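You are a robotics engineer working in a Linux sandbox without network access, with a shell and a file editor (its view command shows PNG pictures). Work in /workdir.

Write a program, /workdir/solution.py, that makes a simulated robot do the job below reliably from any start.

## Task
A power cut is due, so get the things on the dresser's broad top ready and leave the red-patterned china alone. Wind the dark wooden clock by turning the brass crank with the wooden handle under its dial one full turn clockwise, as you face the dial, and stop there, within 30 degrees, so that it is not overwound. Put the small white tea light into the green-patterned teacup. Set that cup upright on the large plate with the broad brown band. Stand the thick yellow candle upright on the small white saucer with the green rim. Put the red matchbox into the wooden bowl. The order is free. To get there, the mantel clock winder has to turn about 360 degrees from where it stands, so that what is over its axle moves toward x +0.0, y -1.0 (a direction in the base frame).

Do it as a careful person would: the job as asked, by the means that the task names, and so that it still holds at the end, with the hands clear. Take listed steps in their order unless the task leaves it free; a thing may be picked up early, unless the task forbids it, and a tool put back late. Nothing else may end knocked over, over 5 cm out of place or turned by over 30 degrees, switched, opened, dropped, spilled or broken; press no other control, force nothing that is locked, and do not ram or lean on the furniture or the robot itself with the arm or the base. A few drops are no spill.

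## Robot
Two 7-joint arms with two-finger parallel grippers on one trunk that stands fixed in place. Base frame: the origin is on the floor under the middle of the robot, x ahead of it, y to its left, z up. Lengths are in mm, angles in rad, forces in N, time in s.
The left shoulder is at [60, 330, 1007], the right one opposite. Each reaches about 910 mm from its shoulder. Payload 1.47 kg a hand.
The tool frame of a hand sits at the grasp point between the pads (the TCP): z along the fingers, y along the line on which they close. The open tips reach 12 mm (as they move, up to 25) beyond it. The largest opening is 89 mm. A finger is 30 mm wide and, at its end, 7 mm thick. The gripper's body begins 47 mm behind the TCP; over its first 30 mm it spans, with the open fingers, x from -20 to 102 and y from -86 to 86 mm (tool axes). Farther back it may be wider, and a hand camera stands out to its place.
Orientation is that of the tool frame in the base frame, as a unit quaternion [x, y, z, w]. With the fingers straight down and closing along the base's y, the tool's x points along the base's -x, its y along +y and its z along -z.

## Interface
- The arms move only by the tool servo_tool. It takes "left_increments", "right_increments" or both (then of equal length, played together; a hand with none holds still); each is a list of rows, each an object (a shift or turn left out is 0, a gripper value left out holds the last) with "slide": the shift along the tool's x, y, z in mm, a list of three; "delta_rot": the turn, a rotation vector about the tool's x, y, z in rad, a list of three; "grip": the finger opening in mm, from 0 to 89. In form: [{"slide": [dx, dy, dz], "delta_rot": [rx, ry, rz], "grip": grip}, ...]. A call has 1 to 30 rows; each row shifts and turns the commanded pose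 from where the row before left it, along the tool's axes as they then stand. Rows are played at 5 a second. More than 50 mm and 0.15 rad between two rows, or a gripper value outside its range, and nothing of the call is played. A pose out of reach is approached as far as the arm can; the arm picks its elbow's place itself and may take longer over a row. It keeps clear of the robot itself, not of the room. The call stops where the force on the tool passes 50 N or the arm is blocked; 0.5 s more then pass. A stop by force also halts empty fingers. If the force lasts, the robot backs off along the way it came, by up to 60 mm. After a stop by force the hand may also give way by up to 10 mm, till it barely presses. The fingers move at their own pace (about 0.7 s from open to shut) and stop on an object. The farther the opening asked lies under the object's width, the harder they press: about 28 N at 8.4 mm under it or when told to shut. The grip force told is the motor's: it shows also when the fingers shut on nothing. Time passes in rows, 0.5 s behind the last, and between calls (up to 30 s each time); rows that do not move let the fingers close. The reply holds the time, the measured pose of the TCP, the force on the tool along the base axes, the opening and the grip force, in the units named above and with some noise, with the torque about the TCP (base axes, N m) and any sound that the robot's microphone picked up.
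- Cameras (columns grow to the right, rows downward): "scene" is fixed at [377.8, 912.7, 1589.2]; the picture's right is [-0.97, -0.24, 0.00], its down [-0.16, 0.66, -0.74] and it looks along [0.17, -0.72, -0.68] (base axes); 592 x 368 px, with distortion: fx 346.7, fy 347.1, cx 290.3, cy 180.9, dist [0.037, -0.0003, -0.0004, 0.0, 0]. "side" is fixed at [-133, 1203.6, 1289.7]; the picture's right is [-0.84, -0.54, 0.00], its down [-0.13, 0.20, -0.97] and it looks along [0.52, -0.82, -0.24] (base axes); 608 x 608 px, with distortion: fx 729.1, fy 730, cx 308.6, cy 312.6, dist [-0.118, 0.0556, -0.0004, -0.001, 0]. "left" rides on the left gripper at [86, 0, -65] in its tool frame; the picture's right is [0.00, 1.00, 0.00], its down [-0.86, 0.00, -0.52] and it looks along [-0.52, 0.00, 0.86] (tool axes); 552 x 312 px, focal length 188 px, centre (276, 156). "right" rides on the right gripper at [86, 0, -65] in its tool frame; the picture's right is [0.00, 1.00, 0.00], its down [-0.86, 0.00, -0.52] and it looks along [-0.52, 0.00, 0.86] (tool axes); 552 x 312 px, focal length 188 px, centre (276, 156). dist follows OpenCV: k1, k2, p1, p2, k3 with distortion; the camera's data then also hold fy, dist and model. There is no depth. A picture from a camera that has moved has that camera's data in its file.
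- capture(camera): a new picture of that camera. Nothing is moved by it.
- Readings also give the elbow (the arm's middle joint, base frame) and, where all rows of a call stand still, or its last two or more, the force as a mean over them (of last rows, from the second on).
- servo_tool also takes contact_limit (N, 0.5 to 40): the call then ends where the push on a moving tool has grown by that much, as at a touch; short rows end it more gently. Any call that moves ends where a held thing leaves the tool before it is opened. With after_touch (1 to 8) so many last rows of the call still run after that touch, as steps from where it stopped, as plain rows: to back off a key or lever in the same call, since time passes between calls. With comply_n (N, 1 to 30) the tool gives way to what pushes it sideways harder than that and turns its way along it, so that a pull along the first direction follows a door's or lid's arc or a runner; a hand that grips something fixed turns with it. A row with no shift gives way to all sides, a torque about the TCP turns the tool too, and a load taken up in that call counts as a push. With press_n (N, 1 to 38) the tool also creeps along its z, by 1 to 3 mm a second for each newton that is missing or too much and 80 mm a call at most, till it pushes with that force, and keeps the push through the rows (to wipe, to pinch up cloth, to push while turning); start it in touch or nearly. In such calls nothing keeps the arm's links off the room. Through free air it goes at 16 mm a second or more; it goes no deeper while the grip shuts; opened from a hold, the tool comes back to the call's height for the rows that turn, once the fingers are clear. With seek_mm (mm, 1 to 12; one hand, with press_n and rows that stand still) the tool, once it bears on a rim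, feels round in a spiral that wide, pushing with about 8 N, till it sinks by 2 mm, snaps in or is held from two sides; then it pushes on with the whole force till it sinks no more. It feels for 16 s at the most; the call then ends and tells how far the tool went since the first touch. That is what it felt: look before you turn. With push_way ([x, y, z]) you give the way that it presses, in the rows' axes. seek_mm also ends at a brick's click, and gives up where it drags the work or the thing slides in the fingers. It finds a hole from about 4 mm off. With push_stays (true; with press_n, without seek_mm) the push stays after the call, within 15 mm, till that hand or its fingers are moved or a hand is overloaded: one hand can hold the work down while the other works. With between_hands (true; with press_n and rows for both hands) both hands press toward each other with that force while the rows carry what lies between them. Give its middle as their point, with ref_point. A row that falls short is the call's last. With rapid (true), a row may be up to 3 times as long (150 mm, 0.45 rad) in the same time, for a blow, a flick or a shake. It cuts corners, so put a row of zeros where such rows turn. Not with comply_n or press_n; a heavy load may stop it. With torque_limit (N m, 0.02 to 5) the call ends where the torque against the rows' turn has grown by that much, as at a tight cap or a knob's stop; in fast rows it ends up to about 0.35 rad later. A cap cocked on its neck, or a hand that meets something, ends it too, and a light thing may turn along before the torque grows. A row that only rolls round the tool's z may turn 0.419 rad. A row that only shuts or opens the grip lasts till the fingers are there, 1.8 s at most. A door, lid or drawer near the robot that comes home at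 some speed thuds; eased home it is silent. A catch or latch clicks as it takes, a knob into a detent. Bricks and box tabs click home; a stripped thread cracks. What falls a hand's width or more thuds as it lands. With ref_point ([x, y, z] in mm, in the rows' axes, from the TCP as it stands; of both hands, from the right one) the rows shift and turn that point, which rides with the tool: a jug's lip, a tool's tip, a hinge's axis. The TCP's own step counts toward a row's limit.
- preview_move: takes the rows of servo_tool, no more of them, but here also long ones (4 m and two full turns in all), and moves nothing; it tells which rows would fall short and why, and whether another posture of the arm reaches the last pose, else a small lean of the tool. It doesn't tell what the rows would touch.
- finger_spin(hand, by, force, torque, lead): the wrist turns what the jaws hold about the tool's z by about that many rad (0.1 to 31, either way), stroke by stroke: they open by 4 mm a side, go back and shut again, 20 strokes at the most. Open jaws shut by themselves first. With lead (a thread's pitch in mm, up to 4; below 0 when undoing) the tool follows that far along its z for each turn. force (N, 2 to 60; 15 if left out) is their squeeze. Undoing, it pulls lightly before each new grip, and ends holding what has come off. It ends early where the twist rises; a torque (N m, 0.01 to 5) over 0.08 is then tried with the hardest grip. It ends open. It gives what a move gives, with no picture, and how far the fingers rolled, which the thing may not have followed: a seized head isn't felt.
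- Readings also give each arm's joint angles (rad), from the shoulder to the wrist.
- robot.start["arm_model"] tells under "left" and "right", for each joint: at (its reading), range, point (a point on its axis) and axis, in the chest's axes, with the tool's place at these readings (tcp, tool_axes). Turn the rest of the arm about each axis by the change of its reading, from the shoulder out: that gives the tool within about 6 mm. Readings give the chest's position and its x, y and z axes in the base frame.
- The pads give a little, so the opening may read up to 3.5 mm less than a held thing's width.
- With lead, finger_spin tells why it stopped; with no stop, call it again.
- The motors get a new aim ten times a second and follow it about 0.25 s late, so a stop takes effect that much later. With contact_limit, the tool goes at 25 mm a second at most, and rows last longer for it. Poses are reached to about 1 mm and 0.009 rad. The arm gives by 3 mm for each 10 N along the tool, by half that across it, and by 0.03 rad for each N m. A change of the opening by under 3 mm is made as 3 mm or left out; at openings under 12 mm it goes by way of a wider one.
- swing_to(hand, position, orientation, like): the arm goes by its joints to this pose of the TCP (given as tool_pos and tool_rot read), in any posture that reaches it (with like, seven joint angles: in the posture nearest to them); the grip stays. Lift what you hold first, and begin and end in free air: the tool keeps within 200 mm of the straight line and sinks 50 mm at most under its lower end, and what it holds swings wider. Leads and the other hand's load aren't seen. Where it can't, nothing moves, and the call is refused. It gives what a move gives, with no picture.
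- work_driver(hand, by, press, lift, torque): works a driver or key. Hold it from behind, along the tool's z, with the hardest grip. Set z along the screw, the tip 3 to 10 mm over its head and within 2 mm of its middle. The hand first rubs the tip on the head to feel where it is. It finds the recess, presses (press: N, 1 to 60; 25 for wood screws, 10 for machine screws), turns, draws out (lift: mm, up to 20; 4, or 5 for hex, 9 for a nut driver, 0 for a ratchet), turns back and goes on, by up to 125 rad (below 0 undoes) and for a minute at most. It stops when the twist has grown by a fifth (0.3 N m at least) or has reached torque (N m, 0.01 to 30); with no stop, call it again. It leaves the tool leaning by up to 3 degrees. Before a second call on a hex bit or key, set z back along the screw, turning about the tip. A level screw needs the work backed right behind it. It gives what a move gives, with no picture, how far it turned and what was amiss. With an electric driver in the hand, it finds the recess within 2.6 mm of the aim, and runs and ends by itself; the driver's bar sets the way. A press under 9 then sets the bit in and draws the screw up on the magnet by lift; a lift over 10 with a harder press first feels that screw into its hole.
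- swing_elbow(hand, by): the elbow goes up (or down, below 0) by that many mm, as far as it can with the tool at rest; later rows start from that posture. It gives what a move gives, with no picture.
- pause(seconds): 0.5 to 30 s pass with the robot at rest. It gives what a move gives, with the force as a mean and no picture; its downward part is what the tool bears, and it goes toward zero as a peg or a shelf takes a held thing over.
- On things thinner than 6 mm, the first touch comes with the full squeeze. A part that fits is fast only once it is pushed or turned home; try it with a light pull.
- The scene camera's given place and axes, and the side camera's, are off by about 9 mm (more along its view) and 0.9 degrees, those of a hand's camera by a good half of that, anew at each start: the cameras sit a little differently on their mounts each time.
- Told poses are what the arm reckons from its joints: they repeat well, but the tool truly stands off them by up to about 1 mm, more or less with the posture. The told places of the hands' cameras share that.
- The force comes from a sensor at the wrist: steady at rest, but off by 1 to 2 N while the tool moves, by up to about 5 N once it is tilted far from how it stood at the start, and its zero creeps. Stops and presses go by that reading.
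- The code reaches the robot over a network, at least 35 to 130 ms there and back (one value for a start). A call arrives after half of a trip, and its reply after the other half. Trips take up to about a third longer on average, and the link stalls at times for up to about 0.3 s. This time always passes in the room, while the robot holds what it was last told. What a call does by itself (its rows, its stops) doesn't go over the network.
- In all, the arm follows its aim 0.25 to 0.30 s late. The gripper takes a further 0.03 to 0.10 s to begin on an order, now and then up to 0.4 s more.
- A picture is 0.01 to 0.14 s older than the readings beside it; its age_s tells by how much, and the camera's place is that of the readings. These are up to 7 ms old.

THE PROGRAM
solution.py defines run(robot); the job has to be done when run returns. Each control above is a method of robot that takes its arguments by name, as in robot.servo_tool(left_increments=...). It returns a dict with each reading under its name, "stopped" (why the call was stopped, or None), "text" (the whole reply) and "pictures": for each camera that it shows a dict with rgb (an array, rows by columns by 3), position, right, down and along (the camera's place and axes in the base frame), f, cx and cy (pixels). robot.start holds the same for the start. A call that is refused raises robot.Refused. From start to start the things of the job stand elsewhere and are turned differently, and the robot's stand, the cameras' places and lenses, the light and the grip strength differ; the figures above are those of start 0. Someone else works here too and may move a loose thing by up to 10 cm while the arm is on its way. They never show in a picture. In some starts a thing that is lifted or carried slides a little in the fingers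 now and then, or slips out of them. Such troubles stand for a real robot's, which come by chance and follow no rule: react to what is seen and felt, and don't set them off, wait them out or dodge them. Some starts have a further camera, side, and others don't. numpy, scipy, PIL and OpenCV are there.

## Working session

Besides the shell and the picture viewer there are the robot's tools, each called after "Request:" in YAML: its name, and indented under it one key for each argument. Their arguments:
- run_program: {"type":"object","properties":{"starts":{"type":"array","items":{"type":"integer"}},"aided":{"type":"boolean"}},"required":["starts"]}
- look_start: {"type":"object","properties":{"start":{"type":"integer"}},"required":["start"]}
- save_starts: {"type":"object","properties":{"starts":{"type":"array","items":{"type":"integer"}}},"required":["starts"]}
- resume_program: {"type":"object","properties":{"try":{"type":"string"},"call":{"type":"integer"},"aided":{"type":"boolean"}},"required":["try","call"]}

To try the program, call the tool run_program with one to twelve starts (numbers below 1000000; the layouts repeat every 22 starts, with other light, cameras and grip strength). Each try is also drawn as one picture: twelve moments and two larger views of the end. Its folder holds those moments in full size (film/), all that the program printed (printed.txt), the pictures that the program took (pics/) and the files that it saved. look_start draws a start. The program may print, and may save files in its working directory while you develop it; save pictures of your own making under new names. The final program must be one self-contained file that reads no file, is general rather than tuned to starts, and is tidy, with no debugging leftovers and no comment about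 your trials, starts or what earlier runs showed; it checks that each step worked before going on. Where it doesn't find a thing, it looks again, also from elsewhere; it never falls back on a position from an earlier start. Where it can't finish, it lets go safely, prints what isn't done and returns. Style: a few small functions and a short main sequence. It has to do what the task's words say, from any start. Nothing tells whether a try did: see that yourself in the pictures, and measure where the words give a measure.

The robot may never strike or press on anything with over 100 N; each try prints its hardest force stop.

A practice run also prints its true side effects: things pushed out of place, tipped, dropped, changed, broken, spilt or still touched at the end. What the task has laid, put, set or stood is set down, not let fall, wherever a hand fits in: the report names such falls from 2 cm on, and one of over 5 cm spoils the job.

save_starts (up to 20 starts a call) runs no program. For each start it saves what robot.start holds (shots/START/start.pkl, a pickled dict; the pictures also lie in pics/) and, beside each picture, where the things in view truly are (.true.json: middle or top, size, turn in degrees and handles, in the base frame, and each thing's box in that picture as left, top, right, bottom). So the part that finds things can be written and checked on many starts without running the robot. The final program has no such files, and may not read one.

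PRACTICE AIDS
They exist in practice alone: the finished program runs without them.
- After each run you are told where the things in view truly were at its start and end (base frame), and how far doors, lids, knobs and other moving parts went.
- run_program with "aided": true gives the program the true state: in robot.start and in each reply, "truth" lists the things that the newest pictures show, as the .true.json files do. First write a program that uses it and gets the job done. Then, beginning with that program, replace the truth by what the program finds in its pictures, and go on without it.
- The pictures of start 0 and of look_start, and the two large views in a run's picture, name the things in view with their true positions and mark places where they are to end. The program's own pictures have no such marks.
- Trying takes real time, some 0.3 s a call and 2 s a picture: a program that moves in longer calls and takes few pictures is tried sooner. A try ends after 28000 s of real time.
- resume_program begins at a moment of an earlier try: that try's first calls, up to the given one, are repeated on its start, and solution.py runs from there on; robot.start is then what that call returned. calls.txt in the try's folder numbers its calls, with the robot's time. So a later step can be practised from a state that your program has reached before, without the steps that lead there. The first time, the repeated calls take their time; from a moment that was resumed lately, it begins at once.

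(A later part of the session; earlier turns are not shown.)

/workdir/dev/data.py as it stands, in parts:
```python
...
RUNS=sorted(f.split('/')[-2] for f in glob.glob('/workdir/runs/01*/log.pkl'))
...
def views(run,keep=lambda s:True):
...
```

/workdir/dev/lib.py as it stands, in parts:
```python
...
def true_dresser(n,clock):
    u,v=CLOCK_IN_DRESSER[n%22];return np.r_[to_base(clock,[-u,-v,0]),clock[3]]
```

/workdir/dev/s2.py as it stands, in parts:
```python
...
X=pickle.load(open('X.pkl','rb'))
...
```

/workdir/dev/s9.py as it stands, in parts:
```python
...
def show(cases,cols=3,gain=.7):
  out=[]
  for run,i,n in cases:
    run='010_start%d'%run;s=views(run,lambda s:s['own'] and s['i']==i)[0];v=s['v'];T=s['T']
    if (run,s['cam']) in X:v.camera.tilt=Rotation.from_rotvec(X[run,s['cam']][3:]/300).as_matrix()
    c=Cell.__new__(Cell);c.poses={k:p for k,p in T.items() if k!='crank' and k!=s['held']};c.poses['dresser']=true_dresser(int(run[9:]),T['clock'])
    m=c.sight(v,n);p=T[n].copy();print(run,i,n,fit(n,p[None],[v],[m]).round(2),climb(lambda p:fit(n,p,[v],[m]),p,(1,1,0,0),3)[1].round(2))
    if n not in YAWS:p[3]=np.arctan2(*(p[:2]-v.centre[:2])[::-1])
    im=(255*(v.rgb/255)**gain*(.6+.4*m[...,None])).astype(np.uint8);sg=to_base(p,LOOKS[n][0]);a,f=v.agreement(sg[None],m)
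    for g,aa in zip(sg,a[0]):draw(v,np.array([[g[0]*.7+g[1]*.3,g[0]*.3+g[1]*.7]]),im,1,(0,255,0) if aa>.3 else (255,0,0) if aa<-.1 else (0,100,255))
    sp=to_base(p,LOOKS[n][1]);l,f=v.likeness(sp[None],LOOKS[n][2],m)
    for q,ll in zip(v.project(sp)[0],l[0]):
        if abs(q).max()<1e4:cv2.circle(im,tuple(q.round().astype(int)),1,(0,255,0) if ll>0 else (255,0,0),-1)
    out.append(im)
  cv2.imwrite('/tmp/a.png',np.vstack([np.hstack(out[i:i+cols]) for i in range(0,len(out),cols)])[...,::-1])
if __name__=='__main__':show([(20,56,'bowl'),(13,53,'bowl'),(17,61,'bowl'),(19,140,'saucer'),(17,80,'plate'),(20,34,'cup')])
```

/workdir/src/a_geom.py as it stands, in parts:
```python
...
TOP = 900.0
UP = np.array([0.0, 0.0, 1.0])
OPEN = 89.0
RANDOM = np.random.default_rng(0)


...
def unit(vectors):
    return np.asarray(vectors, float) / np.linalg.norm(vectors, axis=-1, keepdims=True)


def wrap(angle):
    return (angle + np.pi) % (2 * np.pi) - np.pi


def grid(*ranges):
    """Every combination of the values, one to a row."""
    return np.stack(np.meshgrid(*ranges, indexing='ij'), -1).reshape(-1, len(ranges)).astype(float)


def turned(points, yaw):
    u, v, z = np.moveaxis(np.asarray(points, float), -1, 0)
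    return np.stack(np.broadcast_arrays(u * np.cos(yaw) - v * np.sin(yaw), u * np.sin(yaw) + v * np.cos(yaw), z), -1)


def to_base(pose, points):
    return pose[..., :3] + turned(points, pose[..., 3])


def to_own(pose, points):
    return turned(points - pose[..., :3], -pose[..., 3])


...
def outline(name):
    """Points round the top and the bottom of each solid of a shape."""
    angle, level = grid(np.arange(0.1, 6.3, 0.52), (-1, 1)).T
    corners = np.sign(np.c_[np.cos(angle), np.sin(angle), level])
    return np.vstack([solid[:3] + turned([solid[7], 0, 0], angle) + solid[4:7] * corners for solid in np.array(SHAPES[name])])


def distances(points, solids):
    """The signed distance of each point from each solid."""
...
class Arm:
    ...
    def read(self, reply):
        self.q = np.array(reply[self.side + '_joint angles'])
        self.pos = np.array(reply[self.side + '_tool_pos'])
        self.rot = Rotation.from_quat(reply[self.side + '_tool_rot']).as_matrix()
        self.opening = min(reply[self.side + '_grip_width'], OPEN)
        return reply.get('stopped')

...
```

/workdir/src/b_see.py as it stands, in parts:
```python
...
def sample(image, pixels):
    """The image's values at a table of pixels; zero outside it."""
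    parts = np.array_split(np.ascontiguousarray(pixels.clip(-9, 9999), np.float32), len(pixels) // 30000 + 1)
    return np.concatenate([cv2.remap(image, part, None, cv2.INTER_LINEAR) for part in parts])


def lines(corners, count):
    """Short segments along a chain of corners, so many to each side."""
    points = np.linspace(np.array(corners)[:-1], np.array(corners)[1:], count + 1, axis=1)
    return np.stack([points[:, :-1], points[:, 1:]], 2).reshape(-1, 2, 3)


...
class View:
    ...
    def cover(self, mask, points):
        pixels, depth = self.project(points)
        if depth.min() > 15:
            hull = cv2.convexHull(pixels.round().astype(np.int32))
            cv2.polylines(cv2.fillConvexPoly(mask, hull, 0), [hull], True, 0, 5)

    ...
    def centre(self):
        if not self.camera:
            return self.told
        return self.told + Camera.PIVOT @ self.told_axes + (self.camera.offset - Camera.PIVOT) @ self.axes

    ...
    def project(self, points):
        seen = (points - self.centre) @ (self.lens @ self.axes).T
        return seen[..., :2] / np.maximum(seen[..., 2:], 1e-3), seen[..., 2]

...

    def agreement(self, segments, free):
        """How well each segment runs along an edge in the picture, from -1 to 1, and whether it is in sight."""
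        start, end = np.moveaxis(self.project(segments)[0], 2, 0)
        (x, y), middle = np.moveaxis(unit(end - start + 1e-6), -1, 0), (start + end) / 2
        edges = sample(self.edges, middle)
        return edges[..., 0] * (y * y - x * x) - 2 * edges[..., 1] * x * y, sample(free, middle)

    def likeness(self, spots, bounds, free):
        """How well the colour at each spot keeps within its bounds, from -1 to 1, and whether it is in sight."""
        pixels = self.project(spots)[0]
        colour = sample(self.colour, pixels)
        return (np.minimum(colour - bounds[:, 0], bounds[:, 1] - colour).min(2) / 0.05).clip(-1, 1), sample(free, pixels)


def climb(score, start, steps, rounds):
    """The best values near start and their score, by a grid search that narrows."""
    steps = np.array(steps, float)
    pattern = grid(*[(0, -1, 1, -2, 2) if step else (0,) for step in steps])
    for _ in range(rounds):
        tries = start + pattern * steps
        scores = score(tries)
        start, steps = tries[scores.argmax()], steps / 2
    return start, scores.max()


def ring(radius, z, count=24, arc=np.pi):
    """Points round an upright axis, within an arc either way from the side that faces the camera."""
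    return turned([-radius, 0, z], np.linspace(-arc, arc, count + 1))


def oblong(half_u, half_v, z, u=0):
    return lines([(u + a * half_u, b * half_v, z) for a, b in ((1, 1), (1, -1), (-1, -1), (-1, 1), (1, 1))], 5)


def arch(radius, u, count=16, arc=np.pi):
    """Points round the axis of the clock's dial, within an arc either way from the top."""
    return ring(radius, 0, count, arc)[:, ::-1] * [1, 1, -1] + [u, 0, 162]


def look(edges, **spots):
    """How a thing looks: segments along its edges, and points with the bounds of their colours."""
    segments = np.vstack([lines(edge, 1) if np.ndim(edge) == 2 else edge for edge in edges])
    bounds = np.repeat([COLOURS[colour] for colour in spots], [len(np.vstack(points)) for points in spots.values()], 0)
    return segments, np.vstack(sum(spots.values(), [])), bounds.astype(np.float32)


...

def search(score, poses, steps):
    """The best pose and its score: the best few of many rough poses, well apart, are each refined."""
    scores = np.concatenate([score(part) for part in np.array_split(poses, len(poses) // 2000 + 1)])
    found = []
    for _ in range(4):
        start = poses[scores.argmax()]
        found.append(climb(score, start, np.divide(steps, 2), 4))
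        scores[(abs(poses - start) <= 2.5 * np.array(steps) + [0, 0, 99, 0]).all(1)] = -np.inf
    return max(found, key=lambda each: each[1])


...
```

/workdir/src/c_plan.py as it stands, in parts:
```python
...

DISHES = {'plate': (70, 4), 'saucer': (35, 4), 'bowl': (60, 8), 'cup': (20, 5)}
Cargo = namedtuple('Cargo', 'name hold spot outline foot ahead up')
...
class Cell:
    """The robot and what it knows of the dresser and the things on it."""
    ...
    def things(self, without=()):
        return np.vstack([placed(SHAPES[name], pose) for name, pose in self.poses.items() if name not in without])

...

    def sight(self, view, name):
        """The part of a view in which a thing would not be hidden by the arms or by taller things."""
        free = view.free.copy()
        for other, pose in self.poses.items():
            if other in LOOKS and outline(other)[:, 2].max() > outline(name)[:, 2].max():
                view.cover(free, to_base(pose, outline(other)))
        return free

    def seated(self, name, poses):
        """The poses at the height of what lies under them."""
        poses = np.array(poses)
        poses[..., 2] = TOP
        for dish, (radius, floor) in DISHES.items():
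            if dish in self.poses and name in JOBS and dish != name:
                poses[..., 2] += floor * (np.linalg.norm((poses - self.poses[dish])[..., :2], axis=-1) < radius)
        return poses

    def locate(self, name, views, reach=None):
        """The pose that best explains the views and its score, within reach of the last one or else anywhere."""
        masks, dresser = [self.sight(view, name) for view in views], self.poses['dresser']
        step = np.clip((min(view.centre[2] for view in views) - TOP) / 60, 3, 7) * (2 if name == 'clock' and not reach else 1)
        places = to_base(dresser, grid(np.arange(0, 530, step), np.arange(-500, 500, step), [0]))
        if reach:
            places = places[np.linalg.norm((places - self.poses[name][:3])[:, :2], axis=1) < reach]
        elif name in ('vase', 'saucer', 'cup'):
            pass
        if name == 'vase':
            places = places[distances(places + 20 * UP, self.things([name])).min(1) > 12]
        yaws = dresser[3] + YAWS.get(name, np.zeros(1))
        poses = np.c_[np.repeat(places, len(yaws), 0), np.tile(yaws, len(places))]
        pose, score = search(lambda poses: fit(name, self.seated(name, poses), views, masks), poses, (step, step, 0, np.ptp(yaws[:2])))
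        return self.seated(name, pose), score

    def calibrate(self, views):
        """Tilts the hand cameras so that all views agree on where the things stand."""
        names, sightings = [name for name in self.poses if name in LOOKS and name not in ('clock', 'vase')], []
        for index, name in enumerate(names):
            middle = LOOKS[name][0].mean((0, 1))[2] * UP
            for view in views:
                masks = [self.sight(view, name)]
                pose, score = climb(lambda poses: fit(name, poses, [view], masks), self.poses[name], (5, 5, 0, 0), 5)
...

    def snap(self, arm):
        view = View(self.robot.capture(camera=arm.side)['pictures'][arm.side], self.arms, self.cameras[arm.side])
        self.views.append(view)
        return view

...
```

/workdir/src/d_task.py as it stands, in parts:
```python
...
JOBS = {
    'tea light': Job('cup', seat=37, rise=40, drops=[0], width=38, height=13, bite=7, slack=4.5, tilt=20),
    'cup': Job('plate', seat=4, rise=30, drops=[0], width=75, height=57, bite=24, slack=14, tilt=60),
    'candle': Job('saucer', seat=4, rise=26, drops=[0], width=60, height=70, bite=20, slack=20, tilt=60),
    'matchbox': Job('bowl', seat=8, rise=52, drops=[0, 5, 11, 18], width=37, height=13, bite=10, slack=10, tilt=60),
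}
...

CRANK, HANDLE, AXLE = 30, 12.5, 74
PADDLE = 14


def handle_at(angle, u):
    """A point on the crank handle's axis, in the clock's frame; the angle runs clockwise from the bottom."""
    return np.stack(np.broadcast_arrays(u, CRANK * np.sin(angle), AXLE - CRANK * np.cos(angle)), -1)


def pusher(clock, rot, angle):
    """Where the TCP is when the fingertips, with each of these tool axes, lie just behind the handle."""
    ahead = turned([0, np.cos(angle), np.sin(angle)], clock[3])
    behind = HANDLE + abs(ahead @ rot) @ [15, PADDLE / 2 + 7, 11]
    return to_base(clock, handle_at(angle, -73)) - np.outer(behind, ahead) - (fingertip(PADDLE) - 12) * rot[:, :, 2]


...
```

```bash
cd /workdir; python - <<'E'
s=open('src/b_see.py').read()
a=s.index("def look(edges");b=s.index("def search")
s=s[:a]+'''def look(least, edges, **spots):
    """How a thing looks: segments along its edges, points with the bounds of their colours, and the score that finds it."""
    segments = np.vstack([lines(edge, 1) if np.ndim(edge) == 2 else edge for edge in edges])
    bounds = np.repeat([COLOURS[colour] for colour in spots], [len(np.vstack(points)) for points in spots.values()], 0)
    return Look(segments, np.vstack(sum(spots.values(), [])), bounds.astype(np.float32), least)


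# Bounds of yellowness, paleness and brightness, each as a log ratio to that of the dresser's wood.
COLOURS = {
    'white': [(-0.05, 0.38, -0.8), (0.29, 9, 9)], 'not_green': [(-9, -9, -9), (0.29, 9, 9)], 'dull': [(-9, -9, -9), (9, 9, 0.5)],
    'tan': [(0.07, -0.25, -0.6), (0.38, 0.55, 9)], 'yellow': [(0.36, -9, -1.2), (9, 0.42, 9)], 'red': [(-9, -9, -0.9), (-0.16, 0.55, 9)],
    'not_white': [(-9, -9, -9), (9, 0.48, 9)], 'dark': [(-0.5, 0.05, -9), (0.08, 9, 0.1)],
}
Look = namedtuple('Look', 'segments spots bounds least')
LOOKS = {
    'clock': look(0.5, [oblong(60, 150, 22, 50), lines([(-10, -150, 0), (-10, 150, 0)], 8), arch(68.5, 0, 24)] +
                  [arch(88, u, 12, 1.5) - [0, 0, 6] for u in (0, 100)],
                  dark=[grid(range(5, 100, 15), (-135, -115, 115, 135), [22])] + [arch(80, u, 10, 1.5) for u in range(10, 100, 20)]),
    'plate': look(0.9, [ring(105.8, 13.4), ring(99, 12), ring(66.5, 6.7)], white=[ring(25, 7, 5), ring(55, 7, 8)], tan=[ring(80, 10, 12)]),
    'bowl': look(1.1, [ring(75, 47.5, 40), ring(69.5, 12)], dull=[ring(40, 12, 12)]),
    'candle': look(1.0, [ring(28.9, 89)] + [lines([(-4, v, 5), (-4, v, 85)], 6) for v in (-30, 30)], yellow=[ring(22, z, 6) for z in (5, 45, 85)]),
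    'cup': look(1.1, [ring(38.6, 56.5, 32)], white=[ring(35.5, 55, 16), ring(18, 15, 6)], not_green=[ring(41.5, 56, 16)]),
    'saucer': look(1.0, [ring(56.3, 7, 32), ring(50, 7, 16)], white=[ring(42, 6, 12)]),
    'vase': look(0.8, [lines([(0, v, 10), (0, v, 60)], 4) for v in (-32, 32)], white=[ring(18, z, 4) for z in (15, 45, 75)]),
    'matchbox': look(0.6, [oblong(30, 18.5, 16), oblong(24, 11, 16)], red=[oblong(27, 15, 16)[:, 0]], white=[grid((-16, 0, 16), (-7, 7), [16])]),
    'tea light': look(1.0, [ring(18.6, 14.5, 20)], white=[ring(12, 14, 8)], not_white=[ring(32, 8, 8)]),
}
CUP_HANDLE = look(1.0, [lines([(41, v, 51), (52, v, 53), (61, v, 48)], 3) for v in (-3.5, 3.5)], white=[grid((46, 52, 58), [0], [50])])
YAWS = {'clock': np.arange(-0.5, 0.51, 0.1), 'matchbox': np.arange(0, np.pi, 0.26)}


def fit(look, poses, views, masks, round_thing=False):
    """How well a thing at each pose explains the views, the near ones most. A round one is turned to face each camera."""
    total, weights = 0, 1e-6
    for view, free in zip(views, masks):
        away = poses[:, :3] - view.centre
        faced = np.c_[poses[:, :3], np.arctan2(away[:, 1], away[:, 0])] if round_thing else poses
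        score, seen = view.match(to_base(faced[:, None, None], look.segments), to_base(faced[:, None], look.spots), look.bounds, free)
        weight = seen * (400 / np.linalg.norm(away, axis=1)) ** 3
        total, weights = total + weight * score, weights + weight
    return total / weights


def handle_at(angle, u):
    """A point on the crank handle's axis, in the clock's frame; the angle runs clockwise from the bottom."""
    return np.stack(np.broadcast_arrays(u, CRANK * np.sin(angle), AXLE - CRANK * np.cos(angle)), -1)


def crank_fit(view, clock, angles):
    """How well the crank's wooden handle at each angle explains a view."""
    along, radius = np.linspace(-24, -88, 9), np.array([6, 7, 8.3, 9.5, 10.5, 11.4, 12.1, 12.5, 12.2])
    axis = to_base(clock, handle_at(angles[:, None], along))
    across = unit(np.cross(turned([1, 0, 0], clock[3]), axis - view.centre)) * radius[:, None]
    segments = np.concatenate([np.stack([side[:, :-1], side[:, 1:]], 2) for side in (axis - across, axis + across)], 1)
    spots = np.concatenate([axis + share * across for share in (-0.6, 0, 0.6)], 1)
    return view.match(segments, spots, np.array([COLOURS['tan']]), view.free)[0]


'''+s[b:]
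a=s.index("    def agreement");b=s.index("\n\ndef climb")
s=s[:a]+'''    def match(self, segments, spots, bounds, free):
        """Scores rows of segments and spots, up to 1 each for lying along edges and for their colours, and the share in sight."""
        start, end = np.moveaxis(self.project(segments)[0], 2, 0)
        (x, y), middle, pixels = np.moveaxis(unit(end - start + 1e-6), -1, 0), (start + end) / 2, self.project(spots)[0]
        edges, colour = sample(self.edges, middle), sample(self.colour, pixels)
        along = edges[..., 0] * (y * y - x * x) - 2 * edges[..., 1] * x * y
        alike = (np.minimum(colour - bounds[:, 0], bounds[:, 1] - colour).min(2) / 0.05).clip(-1, 1)
        parts = (along, sample(free, middle)), (alike, sample(free, pixels))
        return sum((value * seen).mean(1) / (seen.mean(1) + 0.15) for value, seen in parts), parts[0][1].mean(1)
'''+s[b:]
open('src/b_see.py','w').write(s)

s=open('src/d_task.py').read()
a=s.index("def handle_at");b=s.index("def pusher")
s=s[:a]+s[b:]
s=s.replace("CRANK, HANDLE, AXLE = 30, 12.5, 74\n","")
open('src/d_task.py','w').write(s)
s=open('src/a_geom.py').read()
s=s.replace("OPEN = 89.0\n","OPEN = 89.0\nCRANK, HANDLE, AXLE = 30, 12.5, 74\n")
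open('src/a_geom.py','w').write(s)

s=open('src/c_plan.py').read()
a=s.index("    def sight");b=s.index("    def snap")
s=s[:a]+'''    def sight(self, view, name):
        """The part of a view in which a thing would not be hidden by the arms or by taller things."""
        free = view.free.copy()
        for other, pose in self.poses.items():
            if other in LOOKS and (name, other) != ('matchbox', 'bowl') and outline(other)[:, 2].max() > outline(name)[:, 2].max():
                view.cover(free, to_base(pose, outline(other)))
        return free

    def seated(self, name, poses):
        """The poses at the height of what lies under them."""
        poses = np.array(poses)
        poses[..., 2] = TOP
        for dish, (radius, floor) in DISHES.items():
            if dish in self.poses and name in JOBS:
                poses[..., 2] += floor * (np.linalg.norm((poses - self.poses[dish])[..., :2], axis=-1) < radius)
        return poses

    def scorer(self, name, views):
        """Scores poses of a thing by the views. The clock is expected to face the front."""
        masks, front = [self.sight(view, name) for view in views], self.poses['dresser'][3]
        return lambda poses: (fit(LOOKS[name], self.seated(name, poses), views, masks, name not in YAWS)
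                              - (name == 'clock') * abs(poses[:, 3] - front))

    def locate(self, name, views, reach=None):
        """The pose that best explains the views and its score, within reach of the last one or else anywhere."""
        dresser = self.poses['dresser']
        step = np.clip((min(view.centre[2] for view in views) - TOP) / 60, 3, 7) * (2 if name == 'clock' else 1)
        places = to_base(dresser, grid(np.arange(0, 530, step), np.arange(-500, 500, step), [0]))
        if reach:
            places = places[np.linalg.norm((places - self.poses[name][:3])[:, :2], axis=1) < reach]
        places = places[distances(places + 20 * UP, self.things([name, 'clutter', 'crank', 'bowl'])).min(1) > (12 if name == 'vase' else -99)]
        yaws = dresser[3] + YAWS.get(name, np.zeros(1))
        poses = np.c_[np.repeat(places, len(yaws), 0), np.tile(yaws, len(places))]
        pose, score = search(self.scorer(name, views), poses, (step, step, 0, np.ptp(yaws[:2])))
        return self.seated(name, pose), score

    def handle_yaw(self, pose, views):
        poses = pose + np.outer(np.arange(-np.pi, np.pi, 0.04), [0, 0, 0, 1])
        masks = [self.sight(view, 'cup') for view in views]
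        for view, mask in zip(views, masks):
            view.cover(mask, pose[:3] + ring(38, 56))
        scores = fit(CUP_HANDLE, poses, views, masks)
        return poses[scores.argmax(), 3], scores.max()

    def calibrate(self, views):
        """Tilts the hand cameras so that all views agree on where the things stand."""
        names, sightings = [name for name in self.poses if name in LOOKS and name not in ('clock', 'vase')], []
        for index, name in enumerate(names):
            middle = LOOKS[name].segments[0, 0, 2] * UP
            for view in views:
                pose, score = climb(self.scorer(name, [view]), self.poses[name], (5, 5, 0, 0), 5)
                if score > 1.15:
                    sightings.append((view, index, self.poses[name][:3] + middle, view.project(pose[:3] + middle)[0]))

        def errors(values):
            for camera, tilt in zip(self.cameras.values(), values[:6].reshape(2, 3)):
                camera.tilt = Rotation.from_rotvec(0.006 * tilt).as_matrix()
            shifts = np.c_[20 * values[6:].reshape(-1, 2), np.zeros(len(names))]
            return np.concatenate([values] + [(view.project(point + shifts[index])[0] - pixel) / 0.4 for view, index, point, pixel in sightings])
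        errors(least_squares(errors, np.zeros(6 + 2 * len(names)), loss='soft_l1').x)
        self.n=len(sightings)

'''+s[b:]
s=s.replace("DISHES = {'plate': (70, 4), 'saucer': (35, 4), 'bowl': (60, 8), 'cup': (20, 5)}","DISHES = {'plate': (70, 4), 'saucer': (35, 4), 'bowl': (60, 8)}")
open('src/c_plan.py','w').write(s)
E
cd dev; cat > s8.py <<'E'
from s2 import *
import sys
R={};F={}
for run in RUNS:
    for s in views(run,lambda s:s['own'] and s['i']>27):
        v=s['v'];T=s['T']
        if (run,s['cam']) in X:v.camera.tilt=Rotation.from_rotvec(X[run,s['cam']][3:]/300).as_matrix()
        for n in sys.argv[1:]:
            c=Cell.__new__(Cell);c.poses={k:p for k,p in T.items() if k!='crank' and k!=s['held']};c.poses['dresser']=true_dresser(int(run[9:]),T['clock'])
            goal=JOBS[s['held']].goal if s['held'] else None
            d=np.linalg.norm(T[n][:3]+[0,0,20]-s['own'].pos)
            if n!=s['held'] and RANDOM.uniform()<.3 and np.linalg.norm((T[n][:3]-s['own'].pos)[:2])>260:
                c.poses[n]=np.r_[s['own'].pos[:2],900,0];p,sc=c.locate(n,[v],110);F.setdefault(n,[]).append(sc)
                if sc>LOOKS[n].least:print('  false',run,s['i'],n,round(sc,2),min((round(np.linalg.norm(q[:2]-p[:2])),k) for k,q in T.items() if k!='crank'))
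                continue
            if not(n==goal and 60<d<110 or not s['held'] and n in JOBS and 45<d<130 and abs(np.cross(T[n][:3]+[0,0,30]-s['own'].pos,s['own'].rot[:,2])).max()<45):continue
            if n=='tea light' and T[n][2]>903:continue
            t=time.time();p,sc=c.locate(n,[v],110);e=p-T[n];ef=turned(e[:3],-np.arctan2(*(p[:2]-v.centre[:2])[::-1]));yaw=np.degrees(wrap(2*e[3])/2) if n in YAWS else 0;hs=0
            if n=='cup':y,hs=c.handle_yaw(p,[v]);yaw=np.degrees(wrap(y-T[n][3]))
            R.setdefault((n,bool(s['held'])),[]).append([*ef[:2],sc,hs,yaw])
            if np.linalg.norm(e[:2])>4.5 or sc<LOOKS[n].least+.05 or abs(yaw)>7:print(run,s['i'],n,s['held'],ef.round(1),round(sc,2),round(d),round(yaw),round(hs,2))
for k,r in R.items():
    r=np.array(r);print(k,len(r),'med',np.median(r,0).round(2),'mad',(1.48*np.median(abs(r-np.median(r,0)),0)).round(2),'min',r[:,2:4].min(0).round(2))
for k,r in F.items():print(k,len(r),np.sort(r)[-8:].round(2))
E
python s8.py 'tea light' cup candle > /tmp/o1 & python s8.py saucer plate bowl matchbox; wait; cat /tmp/o1
```

```text
010_start0 90 bowl matchbox [30.5  3.   0. ] 1.02 72 0 0
  false 010_start0 168 matchbox 0.65 (50, 'clock')
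010_start12 72 matchbox None [-6.3 -3.3  0. ] 1.5 126 0 0
  false 010_start12 51 tea light 1.01 (10, 'matchbox')
010_start12 122 cup None [0.8 1.3 0. ] 1.5 100 -7 1.1
  false 010_start13 44 cup 1.14 (55, 'plate')
010_start13 62 cup None [-3.1  2.   0. ] 1.48 100 -158 1.4
  false 010_start14 139 tea light 1.12 (97, 'cup')
  false 010_start14 151 tea light 1.06 (43, 'cup')
010_start14 154 cup None [ 1.1 -1.   0. ] 1.51 92 -124 0.92
  false 010_start14 172 cup 1.34 (14, 'candle')
010_start15 38 cup tea light [-1.5 -0.7  0. ] 1.37 88 110 1.11
010_start15 45 cup None [-1.5 -1.1  0. ] 1.47 118 -179 1.42
010_start15 78 cup None [-0.9  0.5  0. ] 1.5 65 87 1.44
  false 010_start16 54 tea light 1.04 (13, 'matchbox')
  false 010_start16 130 tea light 1.11 (77, 'clock')
010_start18 38 cup None [0.2 1.6 0. ] 1.41 117 -176 1.41
010_start18 84 cup None [2.  0.7 0. ] 1.4 95 148 0.63Traceback (most recent call last):
  File "/workdir/dev/s8.py", line 13, in <module>
    c.poses[n]=np.r_[s['own'].pos[:2],900,0];p,sc=c.locate(n,[v],110);F.setdefault(n,[]).append(sc)
                                                  ~~~~~~~~^^^^^^^^^^^
  File "core", line 626, in locate
  File "core", line 422, in search
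  File "core", line 613, in <lambda>
  File "core", line 399, in fit
  File "core", line 330, in match
  File "core", line 239, in sample
cv2.error: OpenCV(4.12.0) /io/opencv/modules/imgproc/src/imgwarp.cpp:1703: error: (-215:Assertion failed) !_map1.empty() in function 'remap'

Traceback (most recent call last):
  File "/workdir/dev/s8.py", line 13, in <module>
    c.poses[n]=np.r_[s['own'].pos[:2],900,0];p,sc=c.locate(n,[v],110);F.setdefault(n,[]).append(sc)
                                                  ~~~~~~~~^^^^^^^^^^^
  File "core", line 626, in locate
  File "core", line 422, in search
  File "core", line 613, in <lambda>
  File "core", line 399, in fit
  File "core", line 330, in match
  File "core", line 239, in sample
cv2.error: OpenCV(4.12.0) /io/opencv/modules/imgproc/src/imgwarp.cpp:1703: error: (-215:Assertion failed) !_map1.empty() in function 'remap'
```

```bash
cd /workdir; python - <<'E'
s=open('src/c_plan.py').read()
s=s.replace("""        if reach:
            places = places[np.linalg.norm((places - self.poses[name][:3])[:, :2], axis=1) < reach]
        places = places[distances(places + 20 * UP, self.things([name, 'clutter', 'crank', 'bowl'])).min(1) > (12 if name == 'vase' else -99)]
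""","""        if name == 'vase':
            places = places[distances(places + 20 * UP, self.things([name, 'clutter'])).min(1) > 12]
        if reach:
            away = np.linalg.norm((places - self.poses[name][:3])[:, :2], axis=1)
            places = places[away < away.min() + reach]
""")
s=s.replace("""    def handle_yaw(self, pose, views):
        poses = pose + np.outer(np.arange(-np.pi, np.pi, 0.04), [0, 0, 0, 1])
""","""    def handle_yaw(self, pose, views):
        turns = np.arange(-np.pi, np.pi, 0.04)
        poses = np.r_[pose[:3], self.poses.get('cup', pose)[3]] + np.outer(turns, [0, 0, 0, 1])
""").replace("""        scores = fit(CUP_HANDLE, poses, views, masks)
""","""        scores = fit(CUP_HANDLE, poses, views, masks) - ('cup' in self.poses) * np.minimum(abs(turns), 0.4)
""")
open('src/c_plan.py','w').write(s)
E
cd dev; python s8.py 'tea light' cup candle > /tmp/o1 & python s8.py saucer plate bowl matchbox; wait; cat /tmp/o1
```

```text
010_start0 90 bowl matchbox [30.5  3.   0. ] 1.02 72 0 0
  false 010_start0 152 bowl 1.1 (55, 'clock')
  false 010_start0 168 matchbox 0.65 (50, 'clock')
010_start12 72 matchbox None [-6.3 -3.3  0. ] 1.5 126 0 0
  false 010_start12 155 bowl 1.12 (47, 'clock')
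  false 010_start14 71 matchbox 0.73 (56, 'clock')
  false 010_start14 73 matchbox 0.64 (54, 'clock')
  false 010_start14 79 matchbox 0.69 (57, 'clock')
  false 010_start16 37 matchbox 0.68 (93, 'tea light')
010_start16 66 bowl matchbox [27.4 -1.9  0. ] 1.03 70 0 0
010_start18 56 bowl matchbox [28.3 -2.9  0. ] 1.01 71 0 0
010_start19 80 bowl matchbox [19.6 -2.6  0. ] 1.06 71 0 0
010_start19 140 saucer candle [103.9  -6.4   0. ] 0.91 80 0 0
  false 010_start20 28 bowl 1.11 (85, 'tea light')
010_start20 56 bowl matchbox [-14.2 -10.7   0. ] 1.04 72 0 0
010_start8 73 bowl matchbox [26.7 -5.1  0. ] 0.97 70 0 0
010_start9 58 bowl matchbox [19.8 -2.9  0. ] 1.03 72 0 0
('matchbox', False) 48 med [-0.33 -0.14  1.53  0.   -0.14] mad [0.98 1.13 0.04 0.   0.36] min [1.47 0.  ]
('bowl', True) 12 med [ 9.82 -1.45  1.05  0.    0.  ] mad [15.76  3.57  0.08  0.    0.  ] min [0.97 0.  ]
('plate', True) 12 med [-1.32  0.56  1.28  0.    0.  ] mad [0.75 1.61 0.12 0.   0.  ] min [0.97 0.  ]
('saucer', True) 12 med [-0.96  0.06  1.44  0.    0.  ] mad [0.6  1.49 0.02 0.   0.  ] min [0.91 0.  ]
plate 55 [0.42 0.44 0.45 0.49 0.51 0.56 0.73 0.74]
bowl 95 [1.05 1.06 1.07 1.08 1.09 1.1  1.11 1.12]
matchbox 100 [0.5  0.55 0.57 0.64 0.65 0.68 0.69 0.73]
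saucer 69 [0.72 0.75 0.75 0.75 0.79 0.8  0.84 0.95]
  false 010_start12 51 tea light 1.01 (10, 'matchbox')
  false 010_start13 44 cup 1.14 (55, 'plate')
  false 010_start13 113 cup 1.12 (73, 'clock')
  false 010_start14 139 tea light 1.12 (97, 'cup')
  false 010_start14 151 tea light 1.06 (43, 'cup')
  false 010_start14 172 cup 1.34 (14, 'candle')
  false 010_start16 54 tea light 1.04 (13, 'matchbox')
  false 010_start16 130 tea light 1.11 (77, 'clock')
  false 010_start18 128 tea light 1.16 (63, 'clock')
  false 010_start19 80 tea light 1.09 (80, 'matchbox')
010_start19 129 candle None [-4.7 -0.5  0. ] 1.4 110 0 0
  false 010_start8 63 tea light 1.07 (13, 'matchbox')
  false 010_start9 101 tea light 1.02 (33, 'candle')
  false 010_start9 132 tea light 1.01 (59, 'clock')
('tea light', False) 26 med [-1.46  0.66  1.52  0.    0.  ] mad [0.96 0.81 0.04 0.   0.  ] min [1.47 0.  ]
('cup', True) 11 med [-0.02 -0.1   1.29  1.21 -1.24] mad [0.86 1.35 0.03 0.03 0.  ] min [1.26 1.11]
('cup', False) 50 med [-0.19  0.44  1.48  1.13  1.05] mad [1.42 1.63 0.04 0.16 0.  ] min [1.37 0.59]
('candle', False) 48 med [-0.9   0.24  1.43  0.    0.  ] mad [1.5  0.91 0.07 0.   0.  ] min [1.31 0.  ]
candle 81 [0.29 0.29 0.3  0.31 0.34 0.37 0.41 0.43]
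tea light 44 [1.02 1.04 1.06 1.07 1.09 1.11 1.12 1.16]
cup 65 [0.99 1.04 1.05 1.08 1.09 1.12 1.14 1.34]
```

```bash
cd /workdir; python - <<'E'
s=open('src/b_see.py').read()
s=s.replace("""        parts = (along, sample(free, middle)), (alike, sample(free, pixels))
        return sum((value * seen).mean(1) / (seen.mean(1) + 0.15) for value, seen in parts), parts[0][1].mean(1)
""","""        seen, shown = sample(free, middle), sample(free, pixels)
        return (along * seen).mean(1) / (seen.mean(1) + 0.15) + (alike * shown).mean(1) / (shown.mean(1) + 0.02), seen.mean(1)
""")
for n,a,b in(('plate',0.9,1.0),('bowl',1.1,1.3),('cup',1.1,1.3),('saucer',1.0,1.2),('matchbox',0.6,1.0),('tea light',1.0,1.38),('vase',0.8,0.9)):
    s=s.replace(f"'{n}': look({a},",f"'{n}': look({b},")
open('src/b_see.py','w').write(s)
E
cd dev; cat > s10.py <<'E'
from s2 import *
IN=look(0,[ring(18.6,14.5,20)],white=[ring(12,14,8)])
E=[]
for run in RUNS:
    o=[];o2=[]
    for s in views(run,lambda s:s['own'] and s['i']>0):
        v=s['v'];T=s['T']
        if (run,s['cam']) in X:v.camera.tilt=Rotation.from_rotvec(X[run,s['cam']][3:]/300).as_matrix()
        c=Cell.__new__(Cell);c.poses={k:p for k,p in T.items() if k!='crank' and k!=s['held']};c.poses['dresser']=true_dresser(int(run[9:]),T['clock'])
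        d=np.linalg.norm(T['cup'][:3]+[0,0,30]-s['own'].pos)
        if 60<d<130 and not s['held'] and np.linalg.norm((T['cup']-T['tea light'])[:2])<20:
            p,sc=climb(lambda p:fit(IN,p,[v],[v.free],True),T['cup']+[0,0,5,0],(3,3,0,0),3);o2.append(round(sc,2))
        if abs(s['own'].opening-14)<3 or s['i']<27 and to_own(T['clock'],v.centre)[0]<-120 and v.centre[2]<1200:
            p,sc=c.locate('clock',[v],15);e=to_own(T['clock'],p[:3])
            r=[]
            for ck in(T['clock'],p):
                an=T['crank']+np.arange(-1,1,.02);f=crank_fit(v,ck,an);r+=[np.degrees(an[f.argmax()]-T['crank']),f.max()]
            o.append(f"{np.degrees(T['crank']):.0f}:{r[0]:.0f}/{r[2]:.0f}({r[1]:.1f};{e[0]:.0f},{e[1]:.0f},{sc:.1f})")
    print(run[9:],*o);print('     in cup',o2)
E
python s8.py bowl saucer plate > /tmp/o1 & python s10.py | sed 's/np.float64//g'; wait; cat /tmp/o1
```

```text
0 0:-3/-3(1.6;-10,-0,1.0) 0:2/-24(1.3;6,16,-0.0) 92:5/38(1.4;20,-18,-0.6) 87:-26/-54(0.9;6,16,-0.3) 78:3/6(1.5;-0,-1,1.2) 276:8/16(1.3;-4,-4,0.1) 280:-7/-7(1.6;-5,-1,0.9) 282:-16/-7(1.4;-2,-1,0.8) 355:-3/3(1.3;-23,-4,0.2) 355:-2/2(1.3;-1,-2,1.1)
     in cup [(1.69), (1.69), (1.7)]
12 0:-5/18(1.6;-7,-3,0.9) 0:-1/-25(1.5;7,13,1.2) 112:22/23(0.0;18,-23,-0.4) 114:19/32(0.6;-4,-4,-0.2) 114:1/10(1.5;-4,2,0.7) 301:2/25(1.1;-5,-9,0.5) 301:0/-3(1.4;-3,2,0.2) 301:-15/-6(1.4;-1,11,0.5) 355:0/34(1.3;3,-20,0.1) 355:-3/15(1.3;4,-10,0.9)
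     in cup [(1.7), (0.0), (1.69), (1.69)]
13 0:2/-1(1.6;-3,2,0.9) 0:2/0(1.5;-6,2,1.3) 198:-2/-7(1.4;-5,0,0.6) 198:-5/1(1.6;-7,2,0.9) 198:-1/-3(1.3;-5,1,0.2) 356:1/37(1.3;6,-18,0.1) 356:1/37(1.3;-4,-16,0.9)
     in cup [(1.7), (1.7), (1.7)]
14 0:3/-1(1.6;-2,2,1.0) 0:2/-41(1.5;2,12,1.2) 120:9/23(0.3;-5,2,-0.6) 120:-53/-57(0.3;1,5,-0.3) 120:0/10(1.5;-3,3,1.0) 309:-7/11(1.0;-4,-0,1.1) 309:1/0(1.4;-2,1,0.5) 309:-1/-14(1.3;-2,2,0.6) 354:-6/30(1.2;16,1,0.3) 354:0/13(1.4;-7,1,0.5)
     in cup []
15 0:0/-3(1.6;-9,3,1.0) 0:2/2(1.4;-4,-2,1.1) 113:15/-11(1.5;3,4,-0.5) 114:22/8(0.9;2,6,-0.4) 114:3/5(1.5;-4,0,0.8) 301:-8/6(1.0;4,-3,0.5) 301:-3/5(1.5;-3,-1,0.6) 301:-3/-37(1.4;-3,1,0.9) 356:0/24(1.3;0,-15,-0.2) 356:-1/1(1.3;-3,-1,0.9)
     in cup [(1.68), (1.69), (1.69)]
16 0:0/-5(1.6;-4,1,1.2) 0:6/3(1.4;1,2,0.8) 95:-16/-37(0.8;2,6,-0.6) 89:-47/-48(0.8;1,6,-0.4) 78:1/6(1.5;-2,2,0.7) 279:2/8(1.2;-2,1,-0.3) 281:-5/-9(1.2;1,1,-0.2) 282:-31/3(1.4;-2,12,0.2) 355:1/41(1.3;6,-20,1.1) 355:1/-3(1.4;-2,-5,0.6)
     in cup [(1.68), (1.7), (1.69)]
17 0:-1/-1(1.6;-3,0,0.9) 0:-1/9(1.6;-9,-1,1.3) 198:0/-2(1.4;-6,-1,0.5) 198:-1/-9(1.6;-21,-2,1.0) 198:-3/-3(1.3;-2,0,-0.3) 355:0/32(1.3;9,-17,0.1) 355:0/24(1.3;-1,-13,0.3)
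     in cup [(1.71), (1.71), (1.68)]
18 0:-1/11(1.6;-8,-2,1.1) 0:-1/5(1.5;-3,-1,1.3) 113:8/10(0.3;-1,0,-0.5) 114:15/14(1.7;-5,-1,1.4) 114:1/16(1.5;-7,5,0.8) 301:7/24(1.3;-3,-4,-0.2) 301:-2/-7(1.3;-3,-1,-0.1) 301:-18/-29(1.7;-4,-1,1.0) 362:0/9(1.4;4,-6,1.0) 362:-1/1(1.5;-4,-1,1.2)
     in cup [(1.71), (1.69), (1.62)]
19 0:-1/0(1.5;-14,1,0.8) 0:-2/3(1.6;-5,-1,1.3) 198:1/-15(1.5;-6,-4,0.6) 198:1/-6(1.6;-7,-2,1.0) 198:3/-29(1.3;4,-17,-0.5) 356:-3/26(1.3;12,-19,0.4) 356:-5/19(1.4;7,-16,0.9)
     in cup [(1.71), (1.71), (1.7), (1.7), (1.66)]
20 0:1/13(1.5;-3,-1,0.9) 0:1/-2(1.5;-2,-0,1.2) 197:6/-15(1.3;-2,-2,0.4) 197:2/-6(1.5;-3,-1,0.8) 197:-3/-2(1.4;-3,1,-0.4) 352:2/18(1.3;6,-15,-0.1) 353:2/-21(1.3;5,1,0.7)
     in cup [(1.68), (1.67), (1.68)]
8 0:-3/8(1.6;-5,-3,1.1) 0:0/-34(1.5;8,12,1.1) 113:21/21(0.4;5,3,-0.6) 114:6/17(1.5;6,-9,0.3) 114:1/5(1.5;-3,1,0.7) 303:-3/-3(0.9;-5,-5,0.5) 303:-2/-1(1.5;-3,1,0.5) 303:-28/-52(1.5;-5,-2,0.6) 355:-2/-11(1.3;15,3,-0.4) 355:-5/14(1.4;1,-5,0.6)
     in cup [(1.71), (1.71), (1.7)]
9 0:-1/7(1.6;-3,-1,0.9) 0:0/8(1.5;-3,-2,1.2) 114:17/0(-0.1;-3,6,-0.5) 114:19/21(0.7;-3,-3,-0.3) 114:1/9(1.4;-0,3,0.7) 300:7/40(1.1;-19,-3,0.5) 300:0/-8(1.5;-2,3,0.4) 300:-10/-33(1.4;-1,0,0.4) 356:0/18(1.3;10,-16,0.5) 356:-2/-9(1.4;-1,-1,1.0)
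     in cup [(1.71), (1.64), (1.65)]
010_start0 90 bowl matchbox [26.4  2.9  0. ] 1.23 72 0 0
010_start18 56 bowl matchbox [10.  -5.6  0. ] 1.24 71 0 0
010_start19 80 bowl matchbox [25.4  6.4  0. ] 1.25 71 0 0
010_start19 140 saucer candle [102.8  -6.4   0. ] 1.09 80 0 0
010_start8 73 bowl matchbox [10.3 -1.4  0. ] 1.22 70 0 0
010_start9 58 bowl matchbox [11.4  6.   0. ] 1.24 72 0 0
('bowl', True) 12 med [0.66 0.92 1.4  0.   0.  ] mad [2.26 2.92 0.18 0.   0.  ] min [1.22 0.  ]
('plate', True) 12 med [-1.2   0.63  1.52  0.    0.  ] mad [0.83 1.85 0.1  0.   0.  ] min [1.27 0.  ]
('saucer', True) 12 med [-0.96  0.06  1.62  0.    0.  ] mad [0.6  1.49 0.02 0.   0.  ] min [1.09 0.  ]
plate 63 [0.69 0.76 0.78 0.78 0.81 0.84 0.95 0.96]
bowl 100 [1.2  1.2  1.2  1.21 1.21 1.22 1.23 1.24]
saucer 50 [0.96 0.97 0.98 1.01 1.05 1.05 1.1  1.13]
```

```bash
cd /workdir/dev; python - <<'E'
s=open('s9.py').read()
s=s.replace("fit(n,p[None],[v],[m]).round(2),climb(lambda p:fit(n,p,[v],[m]),p,(1,1,0,0),3)[1].round(2)","c.scorer(n,[v])(p[None]).round(2),climb(c.scorer(n,[v]),p,(1,1,0,0),3)[1].round(2)")
s=s.replace("a,f=v.agreement(sg[None],m)","a=[v.match(sg[:,None],sg[:,:1],np.array([[[-9]*3,[9]*3]]),1+0*m)[0]-.98]")
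s=s.replace("l,f=v.likeness(sp[None],LOOKS[n][2],m)","col=sample(v.colour,v.project(sp)[0][None])[0];b=LOOKS[n][2];l=[np.minimum(col-b[:,0],b[:,1]-col).min(1)]")
s=s.replace("[(20,56,'bowl'),(13,53,'bowl'),(17,61,'bowl'),(19,140,'saucer'),(17,80,'plate'),(20,34,'cup')]","[(0,90,'bowl'),(19,80,'bowl'),(8,73,'bowl')]")
open('s9.py','w').write(s)
E
python s9.py
```

```text
010_start0 90 bowl [0.38] 0.54
010_start19 80 bowl [0.39] 1.19
010_start8 73 bowl [0.4] 0.57
```

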